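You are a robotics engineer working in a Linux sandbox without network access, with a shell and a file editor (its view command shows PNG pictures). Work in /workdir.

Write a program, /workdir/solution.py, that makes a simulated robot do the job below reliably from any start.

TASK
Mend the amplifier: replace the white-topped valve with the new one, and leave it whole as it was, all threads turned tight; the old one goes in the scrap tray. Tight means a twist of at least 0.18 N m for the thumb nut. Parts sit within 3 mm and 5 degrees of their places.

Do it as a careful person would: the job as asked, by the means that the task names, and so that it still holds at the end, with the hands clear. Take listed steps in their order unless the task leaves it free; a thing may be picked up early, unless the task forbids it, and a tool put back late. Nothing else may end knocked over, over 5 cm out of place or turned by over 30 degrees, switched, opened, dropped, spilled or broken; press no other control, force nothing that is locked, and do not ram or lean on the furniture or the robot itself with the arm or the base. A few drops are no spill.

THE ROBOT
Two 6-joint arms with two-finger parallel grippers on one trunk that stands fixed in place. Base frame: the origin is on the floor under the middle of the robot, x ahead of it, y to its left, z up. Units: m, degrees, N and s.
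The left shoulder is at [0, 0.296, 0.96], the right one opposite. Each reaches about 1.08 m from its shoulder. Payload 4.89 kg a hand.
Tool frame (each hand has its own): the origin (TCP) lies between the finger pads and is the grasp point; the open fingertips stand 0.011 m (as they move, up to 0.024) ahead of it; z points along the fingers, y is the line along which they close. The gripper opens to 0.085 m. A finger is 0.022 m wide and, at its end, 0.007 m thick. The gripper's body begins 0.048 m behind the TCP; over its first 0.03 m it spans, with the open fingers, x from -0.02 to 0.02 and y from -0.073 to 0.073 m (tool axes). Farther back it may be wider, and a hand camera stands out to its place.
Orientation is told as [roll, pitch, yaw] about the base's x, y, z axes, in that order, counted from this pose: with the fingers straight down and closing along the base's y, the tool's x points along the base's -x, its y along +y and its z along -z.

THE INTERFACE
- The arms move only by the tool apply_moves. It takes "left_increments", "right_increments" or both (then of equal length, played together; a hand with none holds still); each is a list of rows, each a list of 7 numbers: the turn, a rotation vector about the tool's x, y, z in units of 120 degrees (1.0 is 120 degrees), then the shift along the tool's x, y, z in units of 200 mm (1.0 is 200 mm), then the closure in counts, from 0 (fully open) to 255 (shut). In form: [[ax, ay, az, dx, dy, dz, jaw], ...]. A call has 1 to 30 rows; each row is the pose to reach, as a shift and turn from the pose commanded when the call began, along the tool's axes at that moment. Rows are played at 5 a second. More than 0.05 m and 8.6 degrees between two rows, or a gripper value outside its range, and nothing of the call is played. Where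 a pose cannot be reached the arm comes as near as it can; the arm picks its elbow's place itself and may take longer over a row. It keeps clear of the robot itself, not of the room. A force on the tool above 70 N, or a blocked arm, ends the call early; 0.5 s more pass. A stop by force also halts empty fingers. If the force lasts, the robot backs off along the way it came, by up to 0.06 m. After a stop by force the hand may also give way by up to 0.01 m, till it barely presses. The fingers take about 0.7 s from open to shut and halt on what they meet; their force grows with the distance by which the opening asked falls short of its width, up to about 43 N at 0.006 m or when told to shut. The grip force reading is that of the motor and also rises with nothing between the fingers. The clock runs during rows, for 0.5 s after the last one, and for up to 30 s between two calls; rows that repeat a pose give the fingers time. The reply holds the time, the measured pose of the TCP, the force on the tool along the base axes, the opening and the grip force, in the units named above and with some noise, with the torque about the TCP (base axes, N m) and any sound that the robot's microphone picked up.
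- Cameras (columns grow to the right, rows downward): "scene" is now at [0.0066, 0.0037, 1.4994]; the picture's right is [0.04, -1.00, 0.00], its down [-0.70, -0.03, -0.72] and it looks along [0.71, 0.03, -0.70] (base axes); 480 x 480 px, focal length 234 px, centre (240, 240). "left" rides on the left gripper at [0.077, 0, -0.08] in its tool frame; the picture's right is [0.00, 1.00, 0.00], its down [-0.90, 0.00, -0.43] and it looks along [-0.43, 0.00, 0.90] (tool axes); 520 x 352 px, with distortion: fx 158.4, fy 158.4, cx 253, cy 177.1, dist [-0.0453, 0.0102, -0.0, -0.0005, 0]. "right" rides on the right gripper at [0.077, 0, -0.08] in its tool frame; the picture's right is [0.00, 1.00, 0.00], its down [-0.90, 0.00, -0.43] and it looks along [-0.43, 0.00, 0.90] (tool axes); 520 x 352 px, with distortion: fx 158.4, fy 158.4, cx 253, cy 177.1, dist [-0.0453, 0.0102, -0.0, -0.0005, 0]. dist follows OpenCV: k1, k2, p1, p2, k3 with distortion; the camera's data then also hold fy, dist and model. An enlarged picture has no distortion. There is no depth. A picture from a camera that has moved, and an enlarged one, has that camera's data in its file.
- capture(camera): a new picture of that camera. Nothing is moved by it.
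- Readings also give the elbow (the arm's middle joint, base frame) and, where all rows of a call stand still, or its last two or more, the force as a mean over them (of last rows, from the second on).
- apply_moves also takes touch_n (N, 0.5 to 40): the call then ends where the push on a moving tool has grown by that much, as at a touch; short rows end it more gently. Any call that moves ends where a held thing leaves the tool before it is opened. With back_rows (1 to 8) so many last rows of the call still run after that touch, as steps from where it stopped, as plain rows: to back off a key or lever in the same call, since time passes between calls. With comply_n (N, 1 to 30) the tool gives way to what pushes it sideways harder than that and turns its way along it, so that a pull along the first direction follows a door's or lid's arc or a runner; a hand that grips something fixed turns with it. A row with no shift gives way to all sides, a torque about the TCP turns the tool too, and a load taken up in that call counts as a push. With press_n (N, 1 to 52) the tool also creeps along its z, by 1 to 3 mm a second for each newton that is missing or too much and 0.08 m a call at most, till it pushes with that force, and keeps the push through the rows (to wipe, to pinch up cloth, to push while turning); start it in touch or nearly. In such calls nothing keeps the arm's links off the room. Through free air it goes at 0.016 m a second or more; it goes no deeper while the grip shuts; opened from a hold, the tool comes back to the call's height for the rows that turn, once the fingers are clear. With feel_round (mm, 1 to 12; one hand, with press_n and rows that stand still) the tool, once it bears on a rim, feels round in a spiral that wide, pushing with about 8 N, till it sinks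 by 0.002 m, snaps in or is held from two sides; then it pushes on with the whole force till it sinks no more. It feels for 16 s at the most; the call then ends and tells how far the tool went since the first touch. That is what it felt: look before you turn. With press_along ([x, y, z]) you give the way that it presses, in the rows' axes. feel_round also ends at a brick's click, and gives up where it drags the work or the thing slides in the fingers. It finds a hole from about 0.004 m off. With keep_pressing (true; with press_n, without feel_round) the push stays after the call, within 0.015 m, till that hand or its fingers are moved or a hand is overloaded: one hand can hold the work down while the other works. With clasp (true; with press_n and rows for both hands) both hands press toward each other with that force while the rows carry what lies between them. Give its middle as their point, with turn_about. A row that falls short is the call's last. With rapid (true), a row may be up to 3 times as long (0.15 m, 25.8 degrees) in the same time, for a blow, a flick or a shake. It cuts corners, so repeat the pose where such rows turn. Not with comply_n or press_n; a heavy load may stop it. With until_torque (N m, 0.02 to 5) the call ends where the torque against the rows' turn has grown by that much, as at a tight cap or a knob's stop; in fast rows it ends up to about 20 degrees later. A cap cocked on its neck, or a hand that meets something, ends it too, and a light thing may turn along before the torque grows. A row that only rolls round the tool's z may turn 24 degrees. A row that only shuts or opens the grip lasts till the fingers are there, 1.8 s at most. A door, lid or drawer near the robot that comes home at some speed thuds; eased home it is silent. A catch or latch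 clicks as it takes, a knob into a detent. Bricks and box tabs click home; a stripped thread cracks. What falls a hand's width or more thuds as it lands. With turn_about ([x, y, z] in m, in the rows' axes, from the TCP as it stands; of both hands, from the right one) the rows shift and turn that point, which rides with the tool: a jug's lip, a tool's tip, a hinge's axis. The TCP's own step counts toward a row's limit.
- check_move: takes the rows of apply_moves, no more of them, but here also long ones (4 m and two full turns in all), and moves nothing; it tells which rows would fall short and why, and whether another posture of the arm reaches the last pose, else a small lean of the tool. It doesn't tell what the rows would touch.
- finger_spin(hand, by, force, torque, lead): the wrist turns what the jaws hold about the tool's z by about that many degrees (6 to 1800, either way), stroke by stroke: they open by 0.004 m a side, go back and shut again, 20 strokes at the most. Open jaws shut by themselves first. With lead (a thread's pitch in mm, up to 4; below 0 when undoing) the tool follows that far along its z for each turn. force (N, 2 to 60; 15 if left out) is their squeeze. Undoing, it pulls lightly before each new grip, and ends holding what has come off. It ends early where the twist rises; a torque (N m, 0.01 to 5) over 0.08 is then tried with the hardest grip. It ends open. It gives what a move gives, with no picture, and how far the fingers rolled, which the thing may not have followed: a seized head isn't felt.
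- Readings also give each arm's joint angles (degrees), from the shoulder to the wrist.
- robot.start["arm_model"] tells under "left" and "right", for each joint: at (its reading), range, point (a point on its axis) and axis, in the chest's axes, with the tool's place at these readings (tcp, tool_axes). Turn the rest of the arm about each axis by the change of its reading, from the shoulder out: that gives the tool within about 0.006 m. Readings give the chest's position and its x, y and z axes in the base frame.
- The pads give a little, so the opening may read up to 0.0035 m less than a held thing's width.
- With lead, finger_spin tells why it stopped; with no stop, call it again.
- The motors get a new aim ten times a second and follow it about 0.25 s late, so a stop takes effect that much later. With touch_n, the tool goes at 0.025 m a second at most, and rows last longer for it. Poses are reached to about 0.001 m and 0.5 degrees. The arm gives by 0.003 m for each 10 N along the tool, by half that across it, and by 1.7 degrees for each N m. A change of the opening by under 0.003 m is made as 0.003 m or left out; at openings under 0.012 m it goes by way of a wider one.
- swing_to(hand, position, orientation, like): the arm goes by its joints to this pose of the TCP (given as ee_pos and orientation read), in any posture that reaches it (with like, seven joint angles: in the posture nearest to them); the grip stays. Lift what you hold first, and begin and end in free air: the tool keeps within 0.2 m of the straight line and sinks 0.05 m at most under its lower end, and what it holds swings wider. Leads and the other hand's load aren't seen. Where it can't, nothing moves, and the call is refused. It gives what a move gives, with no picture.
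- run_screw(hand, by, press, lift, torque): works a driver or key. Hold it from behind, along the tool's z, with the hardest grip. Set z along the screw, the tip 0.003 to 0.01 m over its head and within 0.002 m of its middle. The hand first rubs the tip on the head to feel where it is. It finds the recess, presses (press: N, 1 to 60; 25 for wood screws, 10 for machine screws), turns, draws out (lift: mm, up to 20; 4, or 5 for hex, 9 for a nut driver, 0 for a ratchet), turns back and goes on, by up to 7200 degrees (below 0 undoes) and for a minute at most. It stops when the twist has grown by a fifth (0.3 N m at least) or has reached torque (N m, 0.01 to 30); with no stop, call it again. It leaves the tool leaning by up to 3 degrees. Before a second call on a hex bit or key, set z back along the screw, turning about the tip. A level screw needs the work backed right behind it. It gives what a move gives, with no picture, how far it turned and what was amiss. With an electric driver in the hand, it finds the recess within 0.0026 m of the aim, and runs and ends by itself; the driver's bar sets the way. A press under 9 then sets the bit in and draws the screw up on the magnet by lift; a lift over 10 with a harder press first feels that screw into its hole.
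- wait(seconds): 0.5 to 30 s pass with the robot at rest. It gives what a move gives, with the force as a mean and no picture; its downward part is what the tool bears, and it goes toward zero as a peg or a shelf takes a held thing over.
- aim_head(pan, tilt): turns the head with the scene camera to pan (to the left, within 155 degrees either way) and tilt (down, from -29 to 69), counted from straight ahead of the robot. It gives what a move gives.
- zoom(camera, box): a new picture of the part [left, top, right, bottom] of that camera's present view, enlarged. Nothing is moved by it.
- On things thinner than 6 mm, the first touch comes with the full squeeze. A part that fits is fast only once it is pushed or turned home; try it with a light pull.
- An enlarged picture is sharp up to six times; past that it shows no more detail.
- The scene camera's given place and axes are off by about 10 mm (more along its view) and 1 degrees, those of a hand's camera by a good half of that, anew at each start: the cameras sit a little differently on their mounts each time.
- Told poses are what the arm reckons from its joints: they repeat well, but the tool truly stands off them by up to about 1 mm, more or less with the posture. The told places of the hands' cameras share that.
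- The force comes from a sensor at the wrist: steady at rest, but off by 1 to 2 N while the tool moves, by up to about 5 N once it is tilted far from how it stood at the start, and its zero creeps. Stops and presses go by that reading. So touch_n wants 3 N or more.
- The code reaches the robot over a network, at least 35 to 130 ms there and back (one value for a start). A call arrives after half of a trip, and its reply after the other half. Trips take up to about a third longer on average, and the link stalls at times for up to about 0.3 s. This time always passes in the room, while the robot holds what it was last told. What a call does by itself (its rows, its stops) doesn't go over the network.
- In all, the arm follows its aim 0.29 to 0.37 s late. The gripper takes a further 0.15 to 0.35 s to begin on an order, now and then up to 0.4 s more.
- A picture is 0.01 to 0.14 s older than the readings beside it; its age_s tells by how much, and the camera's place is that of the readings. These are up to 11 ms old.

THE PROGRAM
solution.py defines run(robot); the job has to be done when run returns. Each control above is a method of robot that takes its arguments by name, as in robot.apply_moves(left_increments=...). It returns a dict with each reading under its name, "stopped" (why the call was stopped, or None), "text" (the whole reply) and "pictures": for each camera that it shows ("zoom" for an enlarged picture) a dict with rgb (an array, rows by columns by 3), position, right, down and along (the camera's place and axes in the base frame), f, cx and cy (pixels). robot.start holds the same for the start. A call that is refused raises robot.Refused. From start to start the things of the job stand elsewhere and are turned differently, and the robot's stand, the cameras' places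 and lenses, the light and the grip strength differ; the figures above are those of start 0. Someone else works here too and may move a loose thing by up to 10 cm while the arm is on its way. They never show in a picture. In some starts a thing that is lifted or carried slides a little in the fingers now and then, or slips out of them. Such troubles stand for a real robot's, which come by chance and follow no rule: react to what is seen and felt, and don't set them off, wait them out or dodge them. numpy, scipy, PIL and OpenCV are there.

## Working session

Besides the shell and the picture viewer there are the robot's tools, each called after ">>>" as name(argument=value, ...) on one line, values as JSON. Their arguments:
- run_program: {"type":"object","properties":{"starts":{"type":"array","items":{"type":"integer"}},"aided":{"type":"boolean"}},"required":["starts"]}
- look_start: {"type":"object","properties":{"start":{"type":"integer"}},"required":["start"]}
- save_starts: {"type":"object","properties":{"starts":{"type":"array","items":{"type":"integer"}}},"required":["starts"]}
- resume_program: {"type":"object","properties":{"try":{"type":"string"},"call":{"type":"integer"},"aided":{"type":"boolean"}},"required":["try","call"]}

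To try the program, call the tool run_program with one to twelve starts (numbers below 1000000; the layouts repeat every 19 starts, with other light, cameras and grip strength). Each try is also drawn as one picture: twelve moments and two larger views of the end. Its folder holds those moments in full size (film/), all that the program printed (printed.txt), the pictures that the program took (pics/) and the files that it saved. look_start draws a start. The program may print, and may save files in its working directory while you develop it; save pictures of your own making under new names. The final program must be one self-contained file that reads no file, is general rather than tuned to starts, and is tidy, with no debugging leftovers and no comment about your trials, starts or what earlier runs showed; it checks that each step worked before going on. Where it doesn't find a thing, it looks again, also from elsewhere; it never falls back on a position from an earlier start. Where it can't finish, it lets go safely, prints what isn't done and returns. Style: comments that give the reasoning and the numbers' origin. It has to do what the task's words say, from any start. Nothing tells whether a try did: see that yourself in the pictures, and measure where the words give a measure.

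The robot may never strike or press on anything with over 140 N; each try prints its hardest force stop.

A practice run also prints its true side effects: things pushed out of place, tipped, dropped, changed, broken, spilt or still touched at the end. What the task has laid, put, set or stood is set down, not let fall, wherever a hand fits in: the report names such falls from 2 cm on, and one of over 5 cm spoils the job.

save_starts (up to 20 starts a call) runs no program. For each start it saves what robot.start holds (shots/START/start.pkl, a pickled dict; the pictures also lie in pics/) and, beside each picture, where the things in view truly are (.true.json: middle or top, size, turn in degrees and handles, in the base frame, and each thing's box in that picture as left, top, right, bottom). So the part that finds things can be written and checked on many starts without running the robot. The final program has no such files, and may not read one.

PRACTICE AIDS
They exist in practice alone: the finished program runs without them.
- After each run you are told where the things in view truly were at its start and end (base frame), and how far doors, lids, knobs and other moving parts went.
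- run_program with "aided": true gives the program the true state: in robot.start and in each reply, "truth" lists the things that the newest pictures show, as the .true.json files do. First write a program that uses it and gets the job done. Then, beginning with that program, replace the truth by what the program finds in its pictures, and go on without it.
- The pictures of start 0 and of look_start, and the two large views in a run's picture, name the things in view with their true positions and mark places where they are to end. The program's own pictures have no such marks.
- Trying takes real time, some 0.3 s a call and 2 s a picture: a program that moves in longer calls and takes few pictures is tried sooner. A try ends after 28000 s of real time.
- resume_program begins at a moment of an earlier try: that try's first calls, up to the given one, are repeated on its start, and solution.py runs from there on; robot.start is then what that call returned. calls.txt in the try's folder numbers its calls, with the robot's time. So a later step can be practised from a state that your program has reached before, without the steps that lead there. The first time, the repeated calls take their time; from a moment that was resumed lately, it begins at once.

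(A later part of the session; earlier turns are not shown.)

```bash
cd /workdir && cat src/f_job.py
```

```text
# ---------------------------------------------------------------- the job

Place = namedtuple("Place", "shape pose")
Mark = namedtuple("Mark", "pose amplifier")     # a pose on the amplifier, and where that stood then

BENCH_GUESS = 0.85          # a workbench's usual height; the true one is felt on the cage's top
TRAVEL = 0.21               # TCP over the bench: the fingertips pass 30 mm over the nut
REST = {"left": (0.40, 0.38, 1.22), "right": (0.40, -0.50, 1.22)}    # out of each other's way
SURE = 0.4                  # match score: true poses reach 0.5 to 0.9, chance ones about 0.3

NUT_GRIP = fingertip(NUT_WIDTH) + 0.002     # TCP over the nut's foot: 2 mm under the fingertips
CAGE_GRIP = CAGE_HEIGHT - 0.008             # the pads then cover the whole band under the cage's top
CAGE_CARRY = POST_TOP + 0.015 + CAGE_GRIP   # its rim passes 15 mm over the post
VALVE_GRIP = 0.064          # the pinch over the pins' tips: on the straight part of the glass
VALVE_LEAN = 35             # the camera then sees the valve's pins and key dot
VALVE_SKEW = 15             # the hand is turned this far away from the post
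PINCH = 0.010               # the pads' middle lies this far ahead of the TCP

STROKE, PITCH = 310, 0.001  # the wrist rolls 175 degrees each way; the post is threaded M6 x 1
TIGHT = 0.30                # N m: well over the 0.18 asked, given 0.03 of noise in the reading


def hull(gap):
    """Points on the outside of the fingers, knuckles, body and camera, in the tool frame."""
    tip, half = fingertip(gap), gap / 2
    levels = [(0.011, half, tip), (0.011, half + 0.008, tip), (0.011, half + 0.016, tip - 0.02),
              (0.018, half + 0.022, tip - 0.045), (0.02, half + 0.032, -0.05), (0.03, 0.03, -0.08), (0.03, 0.03, -0.14)]
    points = [(i * x, j * y, z) for x, y, z in levels for i in (-1, 0, 1) for j in (-1, 1)]
    return np.array(points + [(x, y, z) for x in (0.06, 0.10) for y in (-0.025, 0.025) for z in (-0.065, -0.11)])


class Job:
    def __init__(self, robot):
        self.rig, self.bench = Rig(robot), BENCH_GUESS
        self.places = {}                    # everything that stands about, by name
        self.valves, self.caged = [-1, 1], True
        self.top_hand, self.valve_hand = self.rig.right, self.rig.left

    def steps(self):
        return [("find the amplifier, the new valve and the tray", self.survey),
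                ("take off the thumb nut", self.take_off_nut),
                ("take off the cage", self.take_off_cage),
                ("put the white-topped valve in the tray", self.scrap_old_valve),
                ("fit the new valve", self.fit_new_valve),
                ("put the cage back", self.put_cage_back),
                ("put the nut back and tighten it", self.put_nut_back)]

    # ---- where things are

    def on_amplifier(self, x=0.0, y=0.0, z=0.0):
        return self.places["amplifier"].pose @ Frame(np.eye(3), (x, y, z))

    def update_amplifier(self, nut=False):
        self.places["amplifier"] = Place(amplifier_shape(self.valves, self.caged, nut), self.on_amplifier())

    def mark(self, pose):
        return Mark(pose, self.on_amplifier())

    def recall(self, mark):
        """Where a part was taken from.  Going back to the very pose that the same hand measured
        cancels the arm's and the camera's errors, so it is kept unless the amplifier has moved."""
        now = self.on_amplifier()
        if span(now.p, mark.amplifier.p) < 0.005 and abs(wrap(now.yaw - mark.amplifier.yaw)) < 2:
            return mark.pose
        return now @ mark.amplifier.inverse @ mark.pose

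    def others(self, name):
        return [place for other, place in self.places.items() if other != name]

    def see(self, arm, name, radius=0.008, swing=3, screens=()):
        """Look for a thing where it was last seen, and note where it is.  False if it is not there."""
        shape, pose = self.places[name]
        view = arm.look(pose(shape.middle), 0.85 * shape.radius + radius + 0.015, [*self.others(name), *screens])
        match = locate(view, shape, pose, radius, swing)
        if match.score > SURE:
            self.places[name] = Place(shape, match.pose)
        return match.score > SURE

    def overlook(self, arm, point, yaw):
        """Hold the camera 0.3 m over a point, by the first of several ways that the arm can."""
        for back, lean in ((0.03, 0), (0.10, 15), (0.17, 30)):
            for way in (yaw, bearing(point - arm.pivots[0])):
                tool = hand_at(np.r_[point[:2], self.bench + 0.25] - back * heading(way), way, lean)
                if arm.reaches(tool):
                    return self.travel(arm, tool)
        raise Trouble(f"the {arm.side} camera cannot be brought over {np.round(point, 2)}")

    def look_round(self, arm, point, radius, name):
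        """Two near views of a point, from sides as far apart as the arm allows."""
        views, yaws = [], []
        for yaw in bearing(point - arm.pivots[0]) + np.array([40, -40, 0, 80, -80]):
            tool = hand_at(np.r_[point[:2], self.bench + TRAVEL], yaw)
            if len(views) < 2 and arm.reaches(tool):
                self.travel(arm, tool)
                view = arm.look(point, radius, self.others(name))
                views += [view] if view.shows(point[None])[0] else []
        if not views:
            raise Trouble(f"the {name} has gone out of reach")
        return views

    def find_again(self, arm, name):
        """For a thing that is not where it was: look round that place, then over the whole bench."""
        shape, pose = self.places[name]
        self.overlook(arm, pose.p, self.on_amplifier().yaw)
        if self.see(arm, name, 0.13, 40):
            return
        self.rest(arm)
        self.rig.face(pose.p)
        match = locate(self.rig.look(pose.p, 0.45), shape, pose, 0.4, 180)
        self.places[name] = Place(shape, match.pose)
        self.overlook(arm, match.pose.p, self.on_amplifier().yaw)
        if not self.see(arm, name, 0.04, 180):
            raise Trouble(f"the {name} is not to be seen")

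    def watch(self, arm, name, **options):
        """True if the thing still is where it was; otherwise it is found again."""
        if self.see(arm, name, **options):
            return True
        if name == "nut":
            self.find_nut(arm)
        else:
            self.find_again(arm, name)
        return False

    def in_hand(self, arm, shape, expected, view):
        """Where the held thing sits in the fingers, as a pose in the tool frame.
        It may have slid down by up to 15 mm or swung about the pads."""
        tool = arm.tool
        pivot = tool @ Frame(np.eye(3), (0, 0, PINCH))
        guesses = [(pivot @ Frame(turn((0, np.radians(swing), 0)), (0, 0, -PINCH)) @ expected).moved(-UP * slide)
                   for swing in (0, -6, 6) for slide in np.arange(-0.002, 0.016, 0.002)]
        matches = search(view, shape, guesses, 0.004, 0.001)
        if not matches:
            return None
        pose = fit([view], shape, matches[0].pose, (0.004, 2)).pose
        return tool.inverse @ pose if judge(view, shape, pose) > SURE else None

    # ---- moving about

    def travel(self, arm, *targets):
        """Straight up, across, and down to the first target."""
        over = self.bench + TRAVEL
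        way = [at_height(tool, over) for tool in (arm.tool, targets[0]) if tool.p[2] < over - 0.005]
        arm.go(*way, *targets)

    def rest(self, arm):
        self.travel(arm, hand_at(np.array(REST[arm.side]), 0))

    def room_for(self, tool, gap, name=None):
        """How far the hand would stay from everything but the named thing."""
        points = tool(hull(gap))
        return min(shape.distance(pose.inverse(points)) for shape, pose in self.others(name))

    def best_grasp(self, arm, name, grasps, gap, hover):
        """The first grasp that is in reach and leaves 8 mm of room, or else the roomiest."""
        for grasp in sorted(grasps, key=lambda grasp: -min(self.room_for(grasp, gap, name), 0.008)):
            above = drawn_back(grasp, hover)
            if arm.reaches(at_height(above, self.bench + TRAVEL), above, grasp):
                return grasp
        raise Trouble(f"the {arm.side} hand does not reach the {name}")

    def pick(self, arm, name, grasps_of, width, gap, hover=0.06):
        """Take hold of a thing.  It is looked at from above and again from between the open
        fingers, since it may have been moved meanwhile.  Returns its pose in the tool frame."""
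        for _ in range(6):
            aim = self.best_grasp(arm, name, grasps_of(self.places[name].pose), gap, hover)
            planned = aim.inverse @ self.places[name].pose

            def grasp():
                return self.places[name].pose @ planned.inverse

            arm.open(gap)
            self.approach(arm, drawn_back(aim, hover))
            if not self.watch(arm, name, radius=0.015, swing=6) or span(aim.p, grasp().p) > 0.008:
                continue
            aim = grasp()
            arm.go(drawn_back(aim, hover - 0.01))
            if not arm.go(aim, step=0.005, touch_n=5) and self.see(arm, name) and span(aim.p, grasp().p) < 0.004:
                arm.settle(grasp())
                if arm.close_on(width):     # the closing fingers centre it between them
                    return planned.moved((arm.tool.inverse @ grasp()).p * (1, 0, 1))
                arm.open(gap)
            arm.go(drawn_back(arm.tool, hover), step=0.015)
        raise Trouble(f"the {name} could not be gripped")

    def approach(self, arm, tool):
        if span(arm.tool.p, tool.p) < 0.03 and np.linalg.norm(turn_of(arm.tool.R.T @ tool.R)) < 0.3:
            arm.go(tool, step=0.02)
        else:
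            self.travel(arm, tool)

    def carry(self, arm, tool, height):
        """In one steady move and no higher than needed, so that what slips out does not fall far."""
        over = max(self.bench + height, arm.tool.p[2])
        arm.go(*[at_height(arm.tool, over)] * 2, *[at_height(tool, over)] * 2, tool, step=0.025)

    def set_down(self, arm, held, gap):
        """Lower the held thing until the bench bears it, let go, and draw back.  Returns where it stands."""
        if not arm.feel_down(0.025):
            raise Trouble("nothing bears what is being set down")
        pose = arm.tool @ held
        arm.open(gap)
        arm.lift(0.06, step=0.015)
        return Frame.standing(np.r_[pose.p[:2], self.bench], pose.yaw)

    # ---- looking the job over

    def survey(self):
        """The head camera gives rough places; a hand camera then measures the amplifier."""
        amplifier = amplifier_shape(cage=True, nut=True)
        for way in (self.rig.readings["head pan, tilt"][0], 0, 50, -50):
            guess = Frame.standing(0.65 * heading(way) + self.bench * UP, way)
            if self.places:
                self.rig.face(guess.p)
            rough = locate(self.rig.look(guess.p, 0.7), amplifier, guess, 0.5, 90).pose
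            match = locate(self.rig.look(rough(amplifier.middle), 0.2), amplifier, rough, 0.03, 10)
            self.places["amplifier"] = Place(amplifier, match.pose)
            for arm in (self.rig.left, self.rig.right):
                self.rest(arm)
            if match.score > SURE:
                break
        else:
            raise Trouble("the amplifier is not to be seen")

        post = self.on_amplifier(z=CAGE_CARRY + 0.01)
        if not self.top_hand.reaches(hand_at(post.p, post.yaw)):
            self.top_hand = self.rig.left
        self.calibrate(self.top_hand, [(0, 0, 0.27, 0), (-70, 0, 0.25, 0), (90, 0, 0.24, 0), (0, 0.12, 0.22, 35)])
        fit([self.rig.look(post.p, 0.25)], amplifier, self.on_amplifier(), (0, 0), [match.pose], calibrate=True)
        for name, shape, swing in (("tray", tray_shape(), 90), ("new valve", spare_shape(), 44)):
            self.places[name] = self.spot(name, shape, swing)
        self.choose_spots()

    def spot(self, name, shape, swing):
        """Find a thing near the amplifier with the head camera: in one wide picture
        first, then with the head turned to either side."""
        amplifier = self.on_amplifier()
        for side, radius in ((0, 0.55), (0.3, 0.3), (-0.3, 0.3)):
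            guess = self.on_amplifier(y=side)
            if side:
                self.rig.face(guess.p)
            rough = locate(self.rig.look(guess.p, radius), shape, guess, radius, swing).pose
            view = self.rig.look(rough(shape.middle), shape.radius + 0.05)
            match = locate(view, shape, Frame.standing(rough.p, amplifier.yaw), 0.015, swing)
            if match.score > SURE:
                return Place(shape, match.pose)
        raise Trouble(f"the {name} is not to be seen")

    def calibrate(self, arm, stations):
        """Find how the camera really sits on the hand, from several views of the amplifier.
        A station is: yaw from the amplifier's, distance back from the post, height, lean."""
        shape, views, starts = self.places["amplifier"].shape, [], []
        for yaw, back, height, lean in stations:
            pose = self.on_amplifier()
            tool = hand_at(pose.p + height * UP - back * heading(pose.yaw + yaw), pose.yaw + yaw, lean)
            if not arm.reaches(tool):
                continue
            self.travel(arm, tool)
            view = arm.look(pose((0.015, 0, 0.08)), 0.12)
            match = locate(view, shape, pose, 0.018 if views else 0.05, 4 if views else 12)
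            if match.score > SURE:
                views, starts = views + [view], starts + [match.pose]
                self.places["amplifier"] = Place(shape, match.pose)
        if len(views) < 2:
            raise Trouble(f"the {arm.side} camera does not see the amplifier")
        pose = Frame.standing(np.r_[starts[0].p[:2], self.bench], starts[0].yaw)
        pose = fit(views, shape, pose, ((0.02, 0.02, 0.002), (0, 0, 10)), starts, calibrate=True).pose
        self.places["amplifier"], arm.calibrated = Place(shape, pose), True
        self.bench = pose.p[2]

    def choose_spots(self):
        """Choose where the cage and the nut will wait: on bare wood, well away from its edges,
        near the amplifier, within reach, and not where the valves will be carried."""
        arm, amplifier, cell = self.top_hand, self.on_amplifier(), 0.005
        arm.open(0.042)                     # nearly shut, the fingers hide little of the bench
        self.overlook(arm, amplifier((0.02, -0.1, 0)), amplifier.yaw)
        view = arm.look(amplifier.p, 1.0, self.places.values())
        ticks = np.arange(-100, 101) * cell
        local = np.stack(np.meshgrid(ticks, ticks, [0.0], indexing="ij"), -1)[:, :, 0]
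        points = amplifier(local.reshape(-1, 3))
        colours, shown = sample(view.smooth, view.project(points).reshape(201, 201, 2)), view.shows(points).reshape(201, 201)
        tone = tones(colours)
        wood = np.median(tone[shown & (np.abs(local[..., 0]) < 0.08) & (np.abs(local[..., 1]) < 0.22)], axis=0)
< truncated lines 286-347 >
...nto the post's axis again."""
        arm.open(NUT_WIDTH + 0.011)
        arm.wind(wrist)
        arm.settle(hand_at(centre, orientation_of(arm.tool)[2]))

    def is_threaded(self, arm):
        """Pull lightly: a nut on its thread holds the hand, a free one comes along."""
        before = arm.tool
        held = arm.lift(0.010, step=0.002, touch_n=4)
        return held and arm.tool.p[2] - before.p[2] < 0.005

    def take_off_nut(self):
        arm = self.top_hand
        for _ in range(4):
            post = self.on_amplifier(z=CHASSIS_TOP + CAGE_HEIGHT)
            self.travel(arm, hand_at(post.p + 0.06 * UP, post.yaw))
            view = arm.look(post.p, 0.05)
            match = locate(view, nut_shape(GREY), post, 0.008, 0)
            if match.score > SURE:
                break
            self.find_again(arm, "amplifier")
        else:
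            raise Trouble("the nut is not to be seen on the cage")
        top = self.stand_round_nut(arm, match.pose)
        self.bench = top - CHASSIS_TOP - CAGE_HEIGHT
        centre = np.r_[match.pose.p[:2], top + NUT_GRIP]

        try:
            for _ in range(14):             # about 7 turns, 9 strokes, bring it off
                self.stroke_start(arm, centre, STROKE / 2)
                if not arm.close_on(NUT_WIDTH):
                    raise Trouble("the nut is not between the fingers")
                arm.roll(-STROKE, -PITCH * STROKE / 360)
                self.nut_home = self.mark(Frame.standing(centre - NUT_GRIP * UP, orientation_of(arm.tool)[2]))
                if not self.is_threaded(arm):
                    break
            else:
                raise Trouble("the nut does not come off")
            self.update_amplifier()
            return self.park_nut(arm, Frame(TOOL_DOWN, (0, 0, NUT_GRIP - 0.005)))
        except Slipped:
            self.update_amplifier()
        for _ in range(4):
            self.find_nut(arm)
            pose = self.places["nut"].pose
            aside = cage_shape().distance(self.cage_spot.inverse(pose.p[None])) > 0.05
            if pose.tilt < 12 and pose.p[2] < self.bench + 0.01 and aside:
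                return
            with suppress(Slipped):
                return self.park_nut(arm, self.pick(arm, "nut", self.nut_grasps, NUT_WIDTH, 0.046))
        raise Trouble("the nut keeps slipping out")

    def park_nut(self, arm, held):
        """Lay the held nut flat on its spot.  Its two faces are alike."""
        if held.R[2, 2] > 0:
            held = held @ Frame(TOOL_DOWN, NUT_HEIGHT * UP)
        held = Frame(turn((0, np.arctan2(-held.R[0, 2], -held.R[2, 2]), 0)) @ TOOL_DOWN, held.p)
        yaws = self.on_amplifier().yaw + np.array([0, 30, -30, 60, -60, 90, -90, 135, -135, 180])
        tool = self.best_grasp(arm, "nut", [Frame.standing(self.nut_spot.p, yaw) @ held.inverse for yaw in yaws], 0.042, 0.06)
        self.carry(arm, tool.moved(0.016 * UP), POST_TOP + 0.008 + fingertip(NUT_WIDTH))
        self.places["nut"] = Place(nut_shape(WOOD), self.set_down(arm, held, 0.042))

    def find_nut(self, arm):
        """It lies on the bench, the chassis or the cage: at a point just over one of these,
        that shows as brass from all sides that see it.  A closer look tells how it lies."""
        near, yaw, views = arm.tool.p, self.on_amplifier().yaw, []
        arm.open(0.042)
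        for shift in ((0, 0, 0), (0.1, 0.15, 0), (0.1, -0.15, 0)):
            self.overlook(arm, near + self.on_amplifier().R @ shift, yaw)
            views.append(arm.look(near, 1.0, self.others("nut")))
        ticks = np.arange(-0.45, 0.45, 0.004)
        levels = self.bench + np.array([0, CHASSIS_TOP, CHASSIS_TOP + CAGE_HEIGHT])
        points = np.stack(np.meshgrid(near[0] + ticks, near[1] + ticks, levels + 0.01), -1)
        votes = sum(view.votes_for_brass(points.reshape(-1, 3)) for view in views).reshape(points.shape[:3])
        votes = cv2.GaussianBlur(votes, (0, 0), 1.5) - 1.5 * cv2.GaussianBlur(np.maximum(votes, 0), (0, 0), 6)
        for _ in range(5):
            best = points[np.unravel_index(votes.argmax(), votes.shape)]
            votes[np.linalg.norm(points - best, axis=-1) < 0.03] = -9
            guesses = []
            for tilt in np.radians([0, 25, 50, 70, 90]):
                rise = (NUT_WIDTH * np.sin(tilt) + NUT_HEIGHT * np.cos(tilt)) / 2
                for way in range(0, 360, 20) if tilt else [0]:
                    middle = Frame.standing(best + (rise - 0.01) * UP, way) @ Frame(turn((0, tilt, 0)), (0, 0, 0))
                    guesses.append(middle @ Frame(np.eye(3), -NUT_HEIGHT / 2 * UP))
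            match = resolve(self.look_round(arm, best, 0.04, "nut"), nut_shape().plain(), guesses, 0.012)
            if match.score > SURE:
                self.places["nut"] = Place(nut_shape().plain(), match.pose)
                return
        raise Trouble("the nut is not to be seen")

    def put_nut_back(self):
        arm = self.top_hand
        for _ in range(8):
            try:
                held = self.pick(arm, "nut", self.nut_grasps, NUT_WIDTH, 0.046)
                if held.R[2, 2] > -0.97:    # not square in the fingers: lay it flat and take it anew
                    self.park_nut(arm, held)
                    continue
                del self.places["nut"]
                self.start_nut(arm, held)
                return self.run_nut_down(arm)
            except Slipped:
                self.find_nut(arm)
        raise Trouble("the nut keeps slipping out")

    def start_nut(self, arm, held):
        """Bring the nut to the post, with the wrist wound back, and turn it until the thread takes."""
        post = at_height(self.recall(self.nut_home), self.bench + POST_TOP)
        over = hand_at(post.p + (NUT_GRIP + 0.008) * UP, post.yaw)
        self.carry(arm, over, over.p[2] - self.bench)
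        for _ in range(4):
            held = self.in_hand(arm, nut_shape().plain(), held, arm.look(arm.tool(held.p), 0.03)) or held
            tool = hand_at(post.p, orientation_of(arm.tool)[2])
            tool = tool.moved(0.003 * UP - tool.R @ held.p)
            arm.go(tool, step=0.005)
            arm.settle(tool)
            arm.feel_down(0.014)
            arm.roll(STROKE, press_n=4, until_torque=0.2, turn_about=[*held.p[:2].tolist(), 0])
            if self.is_threaded(arm):
                return
            arm.feel_down(0.014)
            if arm.tool(held.p)[2] < post.p[2] - 0.0025:    # safe on the post's plain tip: grip it further round
                self.stroke_start(arm, arm.tool.p, 0)
                arm.close_on(NUT_WIDTH)
            arm.lift(0.012)
            arm.wind(-STROKE / 2)
        raise Trouble("the nut does not take the thread")

    def run_nut_down(self, arm):
        centre = self.recall(self.nut_home).p + (NUT_GRIP + 0.0005) * UP
        for _ in range(14):
            self.stroke_start(arm, centre, -STROKE / 2)
            if not arm.close_on(NUT_WIDTH):
                raise Trouble("the nut is not between the fingers")
            if arm.roll(STROKE, PITCH * STROKE / 360, until_torque=0.2):
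                self.stroke_start(arm, centre, -60)
                reply = self.rig.call("finger_spin", hand=arm.side, by=240, torque=TIGHT, lead=PITCH / MM)
                arm.jaw = (0.0853 - arm.gap) / 0.000336
                if reply["stopped"]:
                    break
        arm.open(0.046)
        arm.lift(0.05)
        self.update_amplifier(nut=True)
        self.see(arm, "amplifier")
        self.rest(arm)

    # ---- the cage

    def cage_grasps(self, pose):
        """Across its middle, first the way round that winds the wrist less."""
        unwound = bearing(pose.p - self.top_hand.pivots[0])
        yaws = sorted((pose.yaw + 90, pose.yaw - 90), key=lambda yaw: abs(wrap(yaw - unwound)))
        return [hand_at(pose.p + CAGE_GRIP * UP, yaw) for yaw in yaws]

    def take_off_cage(self):
        arm = self.top_hand
        held = self.pick(arm, "amplifier", lambda pose: self.cage_grasps(pose.moved(CHASSIS_TOP * UP)), CAGE_WIDTH, 0.08, 0.07)
        held = held @ Frame(np.eye(3), CHASSIS_TOP * UP)
        self.cage_home, self.caged = self.mark(self.on_amplifier(z=CHASSIS_TOP)), False
        self.update_amplifier()
        try:
            self.carry(arm, self.cage_spot.moved(0.015 * UP) @ held.inverse, CAGE_CARRY)
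            self.places["cage"] = Place(cage_shape(WOOD), self.set_down(arm, held, 0.08))
        except Slipped:
            self.find_fallen_cage(arm)
        self.rest(arm)

    def find_fallen_cage(self, arm):
        raise Trouble("cage fell")

    def put_cage_back(self):
        arm = self.top_hand
        for _ in range(5):
            try:
                if self.seat_cage(arm):
                    return
            except Slipped:
                self.find_fallen_cage(arm)
        raise Trouble("the cage does not go onto its pins")

    def seat_cage(self, arm):
        self.overlook(arm, self.on_amplifier().p, self.on_amplifier().yaw)
        self.watch(arm, "amplifier")
        held = self.pick(arm, "cage", self.cage_grasps, CAGE_WIDTH, 0.08, hover=0.07)
        del self.places["cage"]
        home = self.recall(self.cage_home)

        def hold_at(height, **options):
            nonlocal held
            held = self.in_hand(arm, cage_shape().plain(), held, arm.look(arm.tool.p, 0.08)) or held
            tool = home.moved(height * UP) @ held.inverse
            if not arm.go(tool, step=0.005, touch_n=5):
                arm.settle(tool)

        clear = POST_TOP - CHASSIS_TOP + 0.015
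        self.carry(arm, home.moved(clear * UP) @ held.inverse, CAGE_CARRY)
        hold_at(clear - 0.005)
        for _ in range(3):
            hold_at(0.02)
            arm.feel_down(0.03)
            arm.press_down(8)
            if (arm.tool @ held).p[2] - home.p[2] < 0.003:
                break
        else:
            raise Trouble("the cage does not go onto its pins")
        arm.open(0.08)
        arm.lift(0.07, step=0.015)
        self.caged = True
        self.update_amplifier()
        return self.see(arm, "amplifier")

    # ---- the valves

    def valve_grasps(self, pose, foot=0.0):
        return [hand_at(pose((0, 0, foot + VALVE_GRIP)), pose.yaw - self.side * VALVE_SKEW, VALVE_LEAN, PINCH)]

    def seat(self, lift=0.0):
        """The pose of a valve that is home in the old one's socket."""
        return self.on_amplifier(0, self.side * SOCKET_Y, CHASSIS_TOP - PIN_LENGTH + lift)

    def scrap_old_valve(self):
        arm = self.valve_hand
        stations = [(-15, 0.10, 0.22, 20), (-60, 0.10, 0.22, 35), (20, 0.10, 0.22, 35), (-15, 0.09, 0.17, 35)]
        if not arm.calibrated:
            self.calibrate(arm, stations)
        else:
            self.overlook(arm, self.on_amplifier().p, self.on_amplifier().yaw)
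            self.watch(arm, "amplifier")
        view = arm.look(self.on_amplifier(z=0.1).p, 0.08)
        caps = {side: view.colours(self.on_amplifier(0, side * SOCKET_Y, 0.122)(valve_cap_points())) for side in (-1, 1)}
        self.side = max(caps, key=lambda side: np.median(caps[side]))
        self.valves.remove(self.side)
        self.update_amplifier()
        self.places["old valve"] = Place(valve_shape(WHITE), self.seat())
        self.see(arm, "amplifier")
        held = self.pick(arm, "old valve", self.valve_grasps, GLASS_WIDTH, 0.044)
        del self.places["old valve"]
        arm.lift(0.034, step=0.003)
        self.lay_in_tray(arm, held)

    def lay_in_tray(self, arm, held):
        """Turn the valve level and lay it down lengthwise, so that it does not fall over."""
        def laying(skew):
            tray = self.places["tray"].pose
            point = tray.p + (VALVE_GRIP - VALVE_HEIGHT / 2) * heading(tray.yaw + skew) + (TRAY_FLOOR + 0.016) * UP
            return hand_at(point, tray.yaw + skew, VALVE_LEAN - 87, PINCH)

        for _ in range(4):
            for skew in (180, 0, 170, 190, 10, -10, 160, 200, 20, -20):
                aim = laying(skew)
                between = hand_at(np.r_[(arm.tool.p + aim.p)[:2] / 2, self.bench + 0.22], orientation_of(arm.tool)[2])
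                way = [at_height(arm.tool, self.bench + 0.2), between, at_height(aim, self.bench + 0.17), aim.moved(0.04 * UP)]
                if arm.reaches(*way, aim.moved(-0.02 * UP)):
                    break
            else:
                raise Trouble("the tray is out of reach")
            arm.go(*way, step=0.025)
            if not self.see(arm, "tray", 0.015, 5, [(valve_shape(), arm.tool @ held)]):
                self.rest(arm)
                self.places["tray"] = self.spot("tray", tray_shape(), 90)
            elif span(aim.p, laying(skew).p) < 0.010:
                break
        else:
            raise Trouble("the tray is not to be seen")
        arm.feel_down(0.05)
        arm.open(0.044)
        arm.lift(0.1, step=0.02)
        self.see(arm, "tray")

    def fit_new_valve(self):
        arm, shape, foot = self.valve_hand, valve_shape(), HOLDER_TOP - PIN_LENGTH
        held = self.pick(arm, "new valve", lambda pose: self.valve_grasps(pose, foot), GLASS_WIDTH, 0.05)
        held = held @ Frame(np.eye(3), foot * UP)
        self.places["holder"] = Place(holder_shape(), self.places.pop("new valve").pose)
        arm.lift(0.025, step=0.005)
        way = [self.on_amplifier(-0.01, 0.17 * self.side, CHASSIS_TOP + 0.022), self.seat(PIN_LENGTH + 0.022)]
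        arm.go(at_height(arm.tool, (way[0] @ held.inverse).p[2]), *(pose @ held.inverse for pose in way), step=0.02)
        for attempt in range(4):
            for lift in (PIN_LENGTH + 0.008, PIN_LENGTH + 0.003):
                held = self.in_hand(arm, shape, held, arm.look((arm.tool @ held)((0, 0, 0.02)), 0.04)) or held
                self.see(arm, "amplifier", screens=[(shape, arm.tool @ held)])
                tool = self.seat(lift) @ held.inverse
                arm.go(tool, step=0.005)
                arm.settle(tool)
            arm.feel_down(0.02)
            arm.press_down(24, rows=14)
            held = self.in_hand(arm, shape, held, arm.look(self.seat(0.02).p, 0.04)) or held
            if (arm.tool @ held).p[2] - self.seat().p[2] < 0.002:
                break
            arm.go(self.seat(PIN_LENGTH + 0.012) @ held.inverse, step=0.003)
        else:
            raise Trouble("the new valve does not go into the socket")
        arm.open(0.044)
        arm.go(drawn_back(arm.tool, 0.07), step=0.015)
        self.valves.append(self.side)
        self.update_amplifier()
        self.see(arm, "amplifier")
        self.rest(arm)


def valve_cap_points():
    return np.array([(x, y, 0) for x in (-0.007, 0, 0.007) for y in (-0.007, 0, 0.007)])


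def run(robot):
    job = Job(robot)
    steps = job.steps()
    for k, (_, step) in enumerate(steps):
        try:
            step()
        except (Trouble, Slipped) as trouble:
            print(f"Stopped, because {trouble}. Not done: {'; '.join(name for name, _ in steps[k:])}.")
            return
    print("The amplifier is mended.")
```

```bash
cd /workdir && sed -n 280,350p src/f_job.py; cat build.py inj.py dev.py show.py ed.py off.py
```

```text
        ticks = np.arange(-100, 101) * cell
        local = np.stack(np.meshgrid(ticks, ticks, [0.0], indexing="ij"), -1)[:, :, 0]
        points = amplifier(local.reshape(-1, 3))
        colours, shown = sample(view.smooth, view.project(points).reshape(201, 201, 2)), view.shows(points).reshape(201, 201)
        tone = tones(colours)
        wood = np.median(tone[shown & (np.abs(local[..., 0]) < 0.08) & (np.abs(local[..., 1]) < 0.22)], axis=0)
        warm = tone[..., 1:].sum(-1) > 0.72 * wood[1:].sum()        # the grey floor has under half of wood's warmth
        glaring = (colours[..., 0] > 240) & (tone[..., 2] > 0.5 * wood[2])
        bare = shown & (warm | glaring) & ((tone - wood) / (-0.9, 0.35, 0.45) < 1).all(-1)    # not dark, red or yellow
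        bare = cv2.medianBlur(bare.astype(np.uint8), 5)
        margin = cv2.distanceTransform(bare, cv2.DIST_L2, 5) * cell
        for x, y, _ in (amplifier.inverse(self.places[name].pose.p) for name in ("tray", "new valve")):
            for t in np.linspace(0.3, 1, 8):
                margin = np.minimum(margin, np.hypot(local[..., 0] - t * x, local[..., 1] - t * y) - 0.07)

        def best(room, yaws, grasps_of, gap):
            """room(yaw) maps the distance to the nearest obstacle; more than 6 cm is of no use."""
            options = [(np.hypot(*local[i, j, :2]) + abs(yaw) / 2000 - 8 * min(free[i, j], 0.06), i, j, yaw)
                       for yaw in yaws for free in [room(yaw)] for i, j in 4 * np.argwhere(free[::4, ::4] > 0.02)]
            for _, i, j, yaw in sorted(options)[:400]:
                pose = amplifier @ Frame.standing(local[i, j], yaw)
                grasp = grasps_of(pose)[0]
                if self.room_for(grasp, gap) > 0.04 and arm.reaches(at_height(grasp, self.bench + TRAVEL), grasp):
                    return pose
            raise Trouble("there is no free place on the bench")

        def room_for_cage(yaw):
            shifts = [np.round(along * heading(yaw + 90)[:2] / cell).astype(int) for along in (-0.06, 0, 0.06)]
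            return np.min([np.roll(margin, shift, (0, 1)) for shift in shifts], 0) - CAGE_WIDTH / 2

        self.cage_spot = best(room_for_cage, range(-90, 91, 15), self.cage_grasps, 0.08)
        from_cage = np.abs(self.cage_spot.inverse(points)[:, :2]) - (CAGE_WIDTH / 2, 0.078)
        from_cage = np.linalg.norm(np.maximum(from_cage, 0), axis=1).reshape(201, 201)
        self.nut_spot = best(lambda yaw: np.minimum(margin, from_cage) - NUT_WIDTH / 2, [0], self.nut_grasps, 0.046)

    # ---- the thumb nut

    def nut_grasps(self, pose):
        """Across its rim, with the fingertips 2 mm over what it lies on.  A nut that leans or
        stands is taken from the side it tips to, so that the hand can turn it level."""
        tilt, centre = np.radians(pose.tilt), pose((0, 0, NUT_HEIGHT / 2))
        rise = (NUT_WIDTH * np.sin(tilt) + NUT_HEIGHT * abs(np.cos(tilt))) / 2
        if pose.tilt < 12:
            yaws = self.on_amplifier().yaw + np.array([0, 30, -30, 60, -60, 90, -90, 120, -120, 150, -150, 180])
            ways = [(yaw, lean) for lean in (0, 15, 30) for yaw in yaws]
        else:
            tips = bearing(pose.R[:, 2])
            ways = [(tips + 180, lean) for lean in (0, 15, 30) if pose.tilt - lean < 65]
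            ways += [(tips, lean) for lean in (0, 30) if not 30 < pose.tilt + lean < 115]
        depths = [(rise - 0.002 - 0.011 * abs(np.sin(np.radians(lean)))) / np.cos(np.radians(lean)) for _, lean in ways]
        return [hand_at(centre, yaw, lean, fingertip(NUT_WIDTH) - depth) for (yaw, lean), depth in zip(ways, depths)]

    def stand_round_nut(self, arm, post):
        """Stand the open fingers round the nut on the post, at a height felt on the cage's top."""
        arm.open(0.042)
        tool = hand_at(post.p + (fingertip(0.042) + 0.008) * UP, post.yaw)
        arm.go(tool, step=0.005, touch_n=5)
        arm.settle(tool)
        if not arm.feel_down(0.016):
            raise Trouble("the cage's top is not where it was seen")
        top = arm.tool.p[2] - fingertip(arm.gap)
        if abs(top - post.p[2]) > 0.004:
            raise Trouble("the fingers do not get round the nut")
        arm.go(at_height(tool, top + NUT_GRIP))
        return top

    def stroke_start(self, arm, centre, wrist):
        """Wind the open hand back, and bring it onto the post's axis again."""
        arm.open(NUT_WIDTH + 0.011)
        arm.wind(wrist)
        arm.settle(hand_at(centre, orientation_of(arm.tool)[2]))
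import sys,glob
def text(parts='abcdefgh'):
    return ''.join(open(f).read() for f in sorted(glob.glob('/workdir/src/[%s]_*.py'%parts)))
if __name__=='__main__':
    t=text()
    if len(sys.argv)>1:
        for f in sys.argv[1:]: t+='\n\n'+open(f).read()
    open('/workdir/solution.py','w').write(t); compile(t,'solution.py','exec'); print(len(t.split('\n')),'lines')
INJECT=['park_nut','start_nut'];SEED=0
# ======== development wrapper
import pickle as _pk, traceback as _tb, time as _time
_LOG=[]; _T={}; _last={}
def _fmt(a,n=1): return '['+' '.join(f'{x:.{n}f}' for x in np.ravel(a))+']'
def _stack(): return '/'.join(f.name for f in _tb.extract_stack()[:-2] if f.name in vars(Job) and f.name not in('steps',))
def _note(*a):
    _LOG.append(dict(kind='note',text=' '.join(map(str,a)),t=_last.get('time_s')))
class _Proxy:
    def __init__(s,robot): s._r=robot; s.start=robot.start; s.Refused=robot.Refused; s._take(robot.start)
    def _inject(s,k):
        # test aid: open the fingers once on the way, to practise the recoveries
        h='left' if 'left_increments' in k else 'right'; rows=k[h+'_increments']
        if '_plan' not in vars(s):
            rng=np.random.default_rng(int(s.start['pictures']['scene']['rgb'].sum())+SEED); s._plan=[[INJECT[rng.integers(len(INJECT))],rng.uniform(0.05,0.95)]] if INJECT else []
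        for p in s._plan:
            if all(w in _stack() for w in p[0].split()) and len(rows)>=8 and _last[h+'_gripper_force']>10 and 'touch_n' not in k and 'press_n' not in k:
                s._plan.remove(p); n=int(p[1]*len(rows)); rows=[list(x) for x in rows[:n+4]]; j=rows[0][6]
                rows+=[list(rows[-1]) for _ in range(n+9-len(rows))]
                for x in rows[n:n+4]: x[6]=max(j-55,0)
                print('INJECT',p[0],n,'of',len(k[h+'_increments'])); return dict(k,**{h+'_increments':rows[:30]})
        return k
    def _take(s,r):
        for t in r.get('truth',[]): _T[t['name']]=t
        if 'left_ee_pos' in r: _last.update({k:v for k,v in r.items() if k not in('pictures','truth','text','arm_model')})
    def __getattr__(s,name):
        def f(**k):
            if name=='apply_moves': k=s._inject(k)
            r=getattr(s._r,name)(**k); s._take(r)
            if name in('zoom','capture'):
                pic=dict(list(r['pictures'].values())[0]); pic['rgb']=cv2.imencode('.jpg',pic['rgb'],[cv2.IMWRITE_JPEG_QUALITY,97,cv2.IMWRITE_JPEG_SAMPLING_FACTOR,cv2.IMWRITE_JPEG_SAMPLING_FACTOR_444])[1]
                _LOG.append(dict(kind='pic',tag=_stack(),cam=k['camera'],pic=pic,read=dict(_last),truth=dict(_T),t=_last.get('time_s')))
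            else:
                h='left' if ('left_increments' in k or k.get('hand')=='left') else 'right'
                extra=[l[:160] for l in r['text'].split('\n') if not l.startswith(('time_s','left','right','chest','head'))]
                rows=k.get(h+'_increments')
                _LOG.append(dict(kind='move',name=name,tag=_stack(),hand=h,opts={a:b for a,b in k.items() if 'incr' not in a},rows=rows and (len(rows),rows[-1]),read=dict(_last),extra=extra,stopped=r['stopped'],t=_last.get('time_s')))
                if any(('heard' in l and l not in('heard: pop','heard: snap')) or 'left the tool' in l or 'blocked' in l or '70 N' in l for l in extra): print(_last['time_s'],_stack()[-50:],[l[:75] for l in extra])
            return r
        return f
def _wrapfit():
    global locate, fit, resolve
    _res=resolve
    def res(views,shape,guesses,radius):
        m=_res(views,shape,guesses,radius); rec('locate',views[-1],shape,m.pose,m.score,guess=(guesses[0].R,guesses[0].p),radius='res',swing=0); return m
    resolve=res
    _loc,_fit,_inh=locate,fit,Job.in_hand
    def rec(kind,view,shape,pose,score,**k):
        _LOG.append(dict(kind=kind,tag=_stack(),f=view.f,c=view.centre,mount=view.mount.copy(),R=pose.R,p=pose.p,score=score,shape=dict(vars(shape)),screens=[(dict(vars(a)),b.R,b.p) for a,b in view.screens[1:]],t=_last.get('time_s'),**k))
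    def loc(view,shape,guess,radius,swing,*a,**k):
        m=_loc(view,shape,guess,radius,swing,*a,**k); rec('locate',view,shape,m.pose,m.score,guess=(guess.R,guess.p),radius=radius,swing=swing); return m
    def inh(self,arm,shape,expected,view,*a,**k):
        r=_inh(self,arm,shape,expected,view,*a,**k); pose=arm.tool@(r or expected)
        rec('inhand',view,shape,pose,judge(view,shape,pose),ok=r is not None,guess=((arm.tool@expected).R,(arm.tool@expected).p)); return r
    locate=loc; Job.in_hand=inh
_run=run
def run(robot):
    _wrapfit()
    try: _run(_Proxy(robot))
    except Exception as e: print('CRASH',repr(e),[f'{f.name}:{f.lineno}' for f in _tb.extract_tb(e.__traceback__)][-5:])
    finally: _pk.dump(_LOG,open('log.pkl','wb'))
    print('time',_last.get('time_s'))
exec(open('/workdir/off.py').read())
import glob
def rundir(r):
    return sorted(glob.glob(f'/workdir/runs/*{r}'))[-1] if not r.startswith('/') else r
def loadlog(r):
    L=pickle.load(open(rundir(r)+'/log.pkl','rb')); pic=None
    for i,e in enumerate(L):
        e['i']=i
        if e['kind']=='pic': e['pic']['rgb']=cv2.imdecode(e['pic']['rgb'],1); pic=e
        if e['kind'] in('locate','inhand'): e['src']=pic
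    return L
def shp(d):
    s=Shape(1); s.__dict__.update(d); return s
def viewfor(e):
    v=view_of(e['src'],e['mount']); v.screens+=[(shp(a),Frame(R,p)) for a,R,p in e['screens']]; return v
def fmt(a,n=1): return '['+' '.join(f'{x:.{n}f}' for x in np.ravel(a))+']'
def nearest(e):
    pose=Frame(e['R'],e['p']); best=None
    for n,t in e['src']['truth'].items():
        if not any(w in n for w in('amplifier','valve','nut','scrap')) or n in('valve holder','scrap tray'): continue
        t.setdefault('tilt',0)
        if n=='guitar amplifier': c=np.array(t['centre'])-0.021*heading(t['yaw']+90); c[2]=.85
        elif 'centre' in t: c=np.array(t['centre']); c[2]=t['foot_top_z'][0] if t['tilt']<10 else c[2]
        else: c=np.array([*t['top'][:2],.85])
        d=np.linalg.norm(c-pose.p)
        if best is None or d<best[0]: best=(d,n,(pose.p-c)*1000,wrap(pose.yaw-t['yaw']-90),t.get('tilt'))
    return f'{best[1][:8]} err{fmt(best[2])} {best[3]:.1f} tt{best[4]}' if best else ''
def line(e):
    if e['kind']=='move':
        r=e['read'];h=e['hand']; o={k:v for k,v in e['opts'].items() if k not in('press_along','turn_about')}
        return f"{e['i']} {e['t']} {e['tag'].split('/',1)[-1][-38:]} {h[0]} n{e['rows'][0] if e['rows'] else e['name']} {fmt(np.array(r[h+'_ee_pos'])*1000)} {fmt(r[h+'_orientation'])} F{fmt(r[h+'_ft_force'])} Tz{r[h+'_ft_torque'][2]} g{r[h+'_finger_gap']*1000:.1f}/{r[h+'_gripper_force']:.0f} {o or ''} {'STOP' if e['stopped'] else ''} {[x for x in e['extra'] if 'heard' in x or 'left the' in x] or ''}"
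    if e['kind'] in('locate','inhand'):
        pose=Frame(e['R'],e['p']); g=Frame(*e['guess'])
        return f"{e['i']} {e['t']} {e['tag'][-48:]} {e['kind'][:3].upper()} {e['src']['cam'][0]} r{e.get('radius','')} s={e['score']:.2f} d{fmt((pose.p-g.p)*1000)} {wrap(pose.yaw-g.yaw):.1f} tilt{pose.tilt:.1f} {nearest(e)}"
    if e['kind']=='note': return f"{e['i']} {e['t']} NOTE {e['text']}"
def draw(E,out='v/a.png',cols=4,spots=False):
    ims=[overlay(viewfor(e),shp(e['shape']),Frame(e['R'],e['p']),spots=spots) if e['kind']!='pic' else e['pic']['rgb'] for e in E]
    ims=[cv2.resize(i,(352,352),interpolation=cv2.INTER_AREA) if i.shape[0]==480 else i for i in ims]
    sheet(ims,'/workdir/'+out,cols,[f"{e['i']} {e['tag'][-30:]} {e.get('score',0):.2f}" for e in E],0.9 if cols>3 else 1)
if __name__=='__main__':
    L=loadlog(sys.argv[1]); mode=sys.argv[2]
    if mode=='pics': draw([L[int(i)] for i in sys.argv[3:]],cols=4 if len(sys.argv)>12 else 3)
    else:
        a,b=(int(sys.argv[3]),int(sys.argv[4])) if len(sys.argv)>3 else (0,10**6)
        for e in L[a:b]:
            if e['kind']!='pic' and (mode=='all' or (mode=='see')==(e['kind']!='move')): print(line(e))
import sys
def rep(f,a,b,n=1):
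    p='/workdir/src/'+f; s=open(p).read()
    assert s.count(a)>=1,('missing',a[:70])
    assert n==0 or s.count(a)==n,('count',s.count(a),a[:70])
    open(p,'w').write(s.replace(a,b))
def between(f,a,b,new):
    """replace from the start of a up to the start of b"""
    p='/workdir/src/'+f; s=open(p).read(); assert s.count(a)==1,('a',s.count(a),a); i=s.index(a); j=s.index(b,i+1) if b else len(s)
    open(p,'w').write(s[:i]+new+s[j:])
import sys; sys.path.insert(0,'/workdir')
import build, time
from dump import *
exec(compile(build.text(),'sol','exec'))
def tool_of(e):
    h=e['cam']; r=e['read']
    return Frame(Rotation.from_euler('xyz',r[h+'_orientation'],degrees=True).as_matrix()@TOOL_DOWN,r[h+'_ee_pos'])
def view_of(e,mount):
    sc=[] if e['cam']=='scene' else [(gripper_shape(e['read'][e['cam']+'_finger_gap']),tool_of(e))]
    return View(e['pic'],mount,sc)
def overlay(v,shape,pose,im=None,gamma=0.7,spots=False,scale=1):
    if im is None:
        im=(255*(v.rgb/255)**gamma).astype(np.uint8)
        if scale!=1: im=cv2.resize(im,None,fx=scale,fy=scale,interpolation=cv2.INTER_CUBIC)
    P,n=v.facing_edges(shape,pose); k=v.shows(P); u=(v.project(P)+.5)*scale-.5
    for (x,y),kk,nn in zip(u,k,n):
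        if abs(x)<5000 and abs(y)<5000:
            t=np.array([nn[1],-nn[0]])*1.2
            cv2.line(im,(int((x-t[0])*16),int((y-t[1])*16)),(int((x+t[0])*16),int((y+t[1])*16)),(0,255,0) if kk else (255,0,255),1,cv2.LINE_AA,4)
    if spots:
        S=np.reshape(shape.spots,(-1,6)); S=S[~shape.hides(pose.inverse(v.camera.p),S[:,:3])]
        for (x,y),c in zip(v.project(pose(S[:,:3]))*scale,S[:,3:]):
            if abs(x)<5000 and abs(y)<5000:
                cv2.circle(im,(int(x),int(y)),3,(0,255,255),-1); cv2.circle(im,(int(x),int(y)),2,tuple(map(float,c)),-1)
    return im
def orthov(v,pose,ex,ey,o,rx,ry,s=5,grid=10):
    xs=np.arange(rx[0],rx[1],1/s); ys=np.arange(ry[0],ry[1],1/s)
    P=pose((np.array(o)+xs[None,:,None]*np.array(ex)+ys[:,None,None]*np.array(ey))*MM)
    im=cv2.remap(v.rgb,v.project(P).astype(np.float32),None,cv2.INTER_CUBIC)
    im=(255*(np.clip(im,0,255)/255.)**0.6).astype(np.uint8)
    for g in range(-300,300,grid):
        i=int(round((g-rx[0])*s)); j=int(round((g-ry[0])*s))
        if 0<=i<len(xs): im[::4,i]=(0,255,255); cv2.putText(im,str(g),(i+1,10),0,0.35,(0,255,0))
        if 0<=j<len(ys): im[j,::4]=(0,255,255); cv2.putText(im,str(g),(1,j-1),0,0.35,(0,255,0))
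    return im
def tpose(t,foot=None):
    c=t['centre']; return Frame.standing([c[0],c[1],t['foot_top_z'][0] if foot is None else foot],t['yaw']+90)
np.set_printoptions(precision=4,suppress=True,linewidth=160)
```

```bash
cd /workdir && ls runs; ls runs/018_start2 runs/018_start3; python3 show.py 018_start3 all 0 40 | cut -c1-200
```

```text
002_start1
003_start0
004_start0
005_start0
006_start0
007_start0
008_start0
009_start0
010_start0
011_start0
012_start0
013_start1
013_start4
013_start7
014_start1
014_start12
014_start4
015_start1
015_start12
015_start4
016_start0
016_start1
016_start12
016_start2
016_start3
016_start5
016_start6
016_start7
016_start8
016_start9
017_start0
017_start2
017_start3
017_start5
017_start7
017_start9
018_start2
018_start3
018_start9
runs/018_start2:
calls.txt
film
film.png
log.pkl
pics
printed.txt
solution.py

runs/018_start3:
calls.txt
film
film.png
log.pkl
pics
printed.txt
solution.py
1 0.0 survey LOC s r0.5 s=0.55 d[-0.3 -32.0 -0.2] -22.8 tilt0.0 guitar a err[-9.1 21.7 -0.2] 0.6 tt0
3 0.0 survey LOC s r0.03 s=0.67 d[1.5 -0.2 -1.9] 0.2 tilt0.0 guitar a err[-7.6 21.5 -2.1] 0.8 tt0
4 4.7 rest/travel l n6 [399.4 379.8 1220.1] [-0.2 -0.1 -0.1] F[0.4 -0.8 0.0] Tz0.01 g85.3/0   
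5 7.2 rest/travel r n9 [399.8 -499.9 1220.5] [0.4 0.0 -0.1] F[-0.1 0.0 -0.1] Tz-0.02 g85.3/0   
6 10.8 calibrate/travel r n14 [650.3 -38.9 1113.4] [-0.5 -0.3 -23.1] F[-0.1 -0.5 -0.1] Tz0.0 g85.3/0   
7 11.7 calibrate/travel r n1 [651.3 -39.2 1118.5] [0.0 0.3 -23.0] F[-0.7 -0.2 -0.3] Tz-0.04 g85.3/0   
9 11.7 survey/calibrate LOC r r0.05 s=0.33 d[10.8 -19.8 1.6] -0.8 tilt0.0 guitar a err[3.1 1.7 -0.5] -0.0 tt0
10 14.4 calibrate/travel r n9 [651.4 -39.2 1097.6] [-0.1 0.1 -93.5] F[0.0 -0.2 0.0] Tz-0.02 g85.3/0   
12 14.4 survey/calibrate LOC r r0.05 s=0.56 d[10.9 -30.8 2.2] -0.2 tilt0.0 guitar a err[3.2 -9.3 0.1] 0.6 tt0
13 19.6 calibrate/travel r n21 [661.9 -69.6 1090.4] [-0.1 -0.2 66.9] F[-0.6 -0.2 -0.1] Tz-0.04 g85.3/0   
15 19.6 survey/calibrate LOC r r0.018 s=0.57 d[0.2 15.2 1.7] -2.8 tilt0.0 guitar a err[3.5 5.9 1.8] -2.2 tt0
16 23.8 calibrate/travel r n16 [554.9 -1.5 1071.2] [-0.1 -35.2 -26.3] F[-0.5 -0.7 -0.3] Tz0.06 g85.3/0   
18 23.8 survey/calibrate LOC r r0.018 s=0.41 d[10.0 -14.1 0.5] -3.2 tilt0.0 guitar a err[13.5 -8.2 2.3] -5.4 tt0
21 23.8 survey/spot LOC s r0.55 s=0.92 d[82.9 334.0 -0.3] 34.7 tilt0.0 scrap err[-2.2 -4.7 2.1] -1.2 tt0
23 23.8 survey/spot LOC s r0.015 s=0.91 d[2.0 -0.5 0.2] 36.4 tilt0.0 scrap err[-0.1 -5.2 2.3] 0.5 tt0
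25 23.8 survey/spot LOC s r0.55 s=0.43 d[6.3 198.8 -0.1] 35.1 tilt0.0 new valv err[0.2 -0.9 -5.7] 3.3 tt0
27 23.8 survey/spot LOC s r0.015 s=0.62 d[1.0 -0.6 -0.2] 32.8 tilt0.0 new valv err[1.2 -1.5 -5.9] 0.9 tt0
28 36.0 choose_spots r n1 [555.2 -1.5 1071.4] [-0.2 -35.2 -26.2] F[-0.4 -0.9 -0.2] Tz0.06 g41.5/0   
29 37.9 choose_spots/overlook/travel r n5 [611.0 -149.4 1102.7] [0.0 0.2 -23.9] F[0.1 0.1 0.3] Tz-0.04 g41.5/0   
31 39.8 travel r n4 [661.2 -61.5 1053.2] [-0.1 -0.3 -23.9] F[-0.1 -0.2 0.2] Tz-0.03 g41.5/0   
33 39.8 take_off_nut LOC r r0.008 s=0.63 d[-2.3 1.2 6.1] 0.0 tilt0.0 thumb nu err[-0.3 0.5 8.5] 0.1 tt0
34 41.7 stand_round_nut r n5 [658.4 -60.5 1030.2] [0.2 0.3 -23.9] F[0.2 -0.1 0.1] Tz-0.02 g41.5/0 {'touch_n': 5}  
35 44.2 stand_round_nut r n9 [658.6 -60.2 1014.6] [0.2 0.2 -23.9] F[0.0 -0.6 0.0] Tz-0.01 g41.5/0 {'touch_n': 3.5}  
```

```bash
cd /workdir && python3 show.py 018_start3 pics 9 12 15 18 3 33
```

```text
(no output)
```

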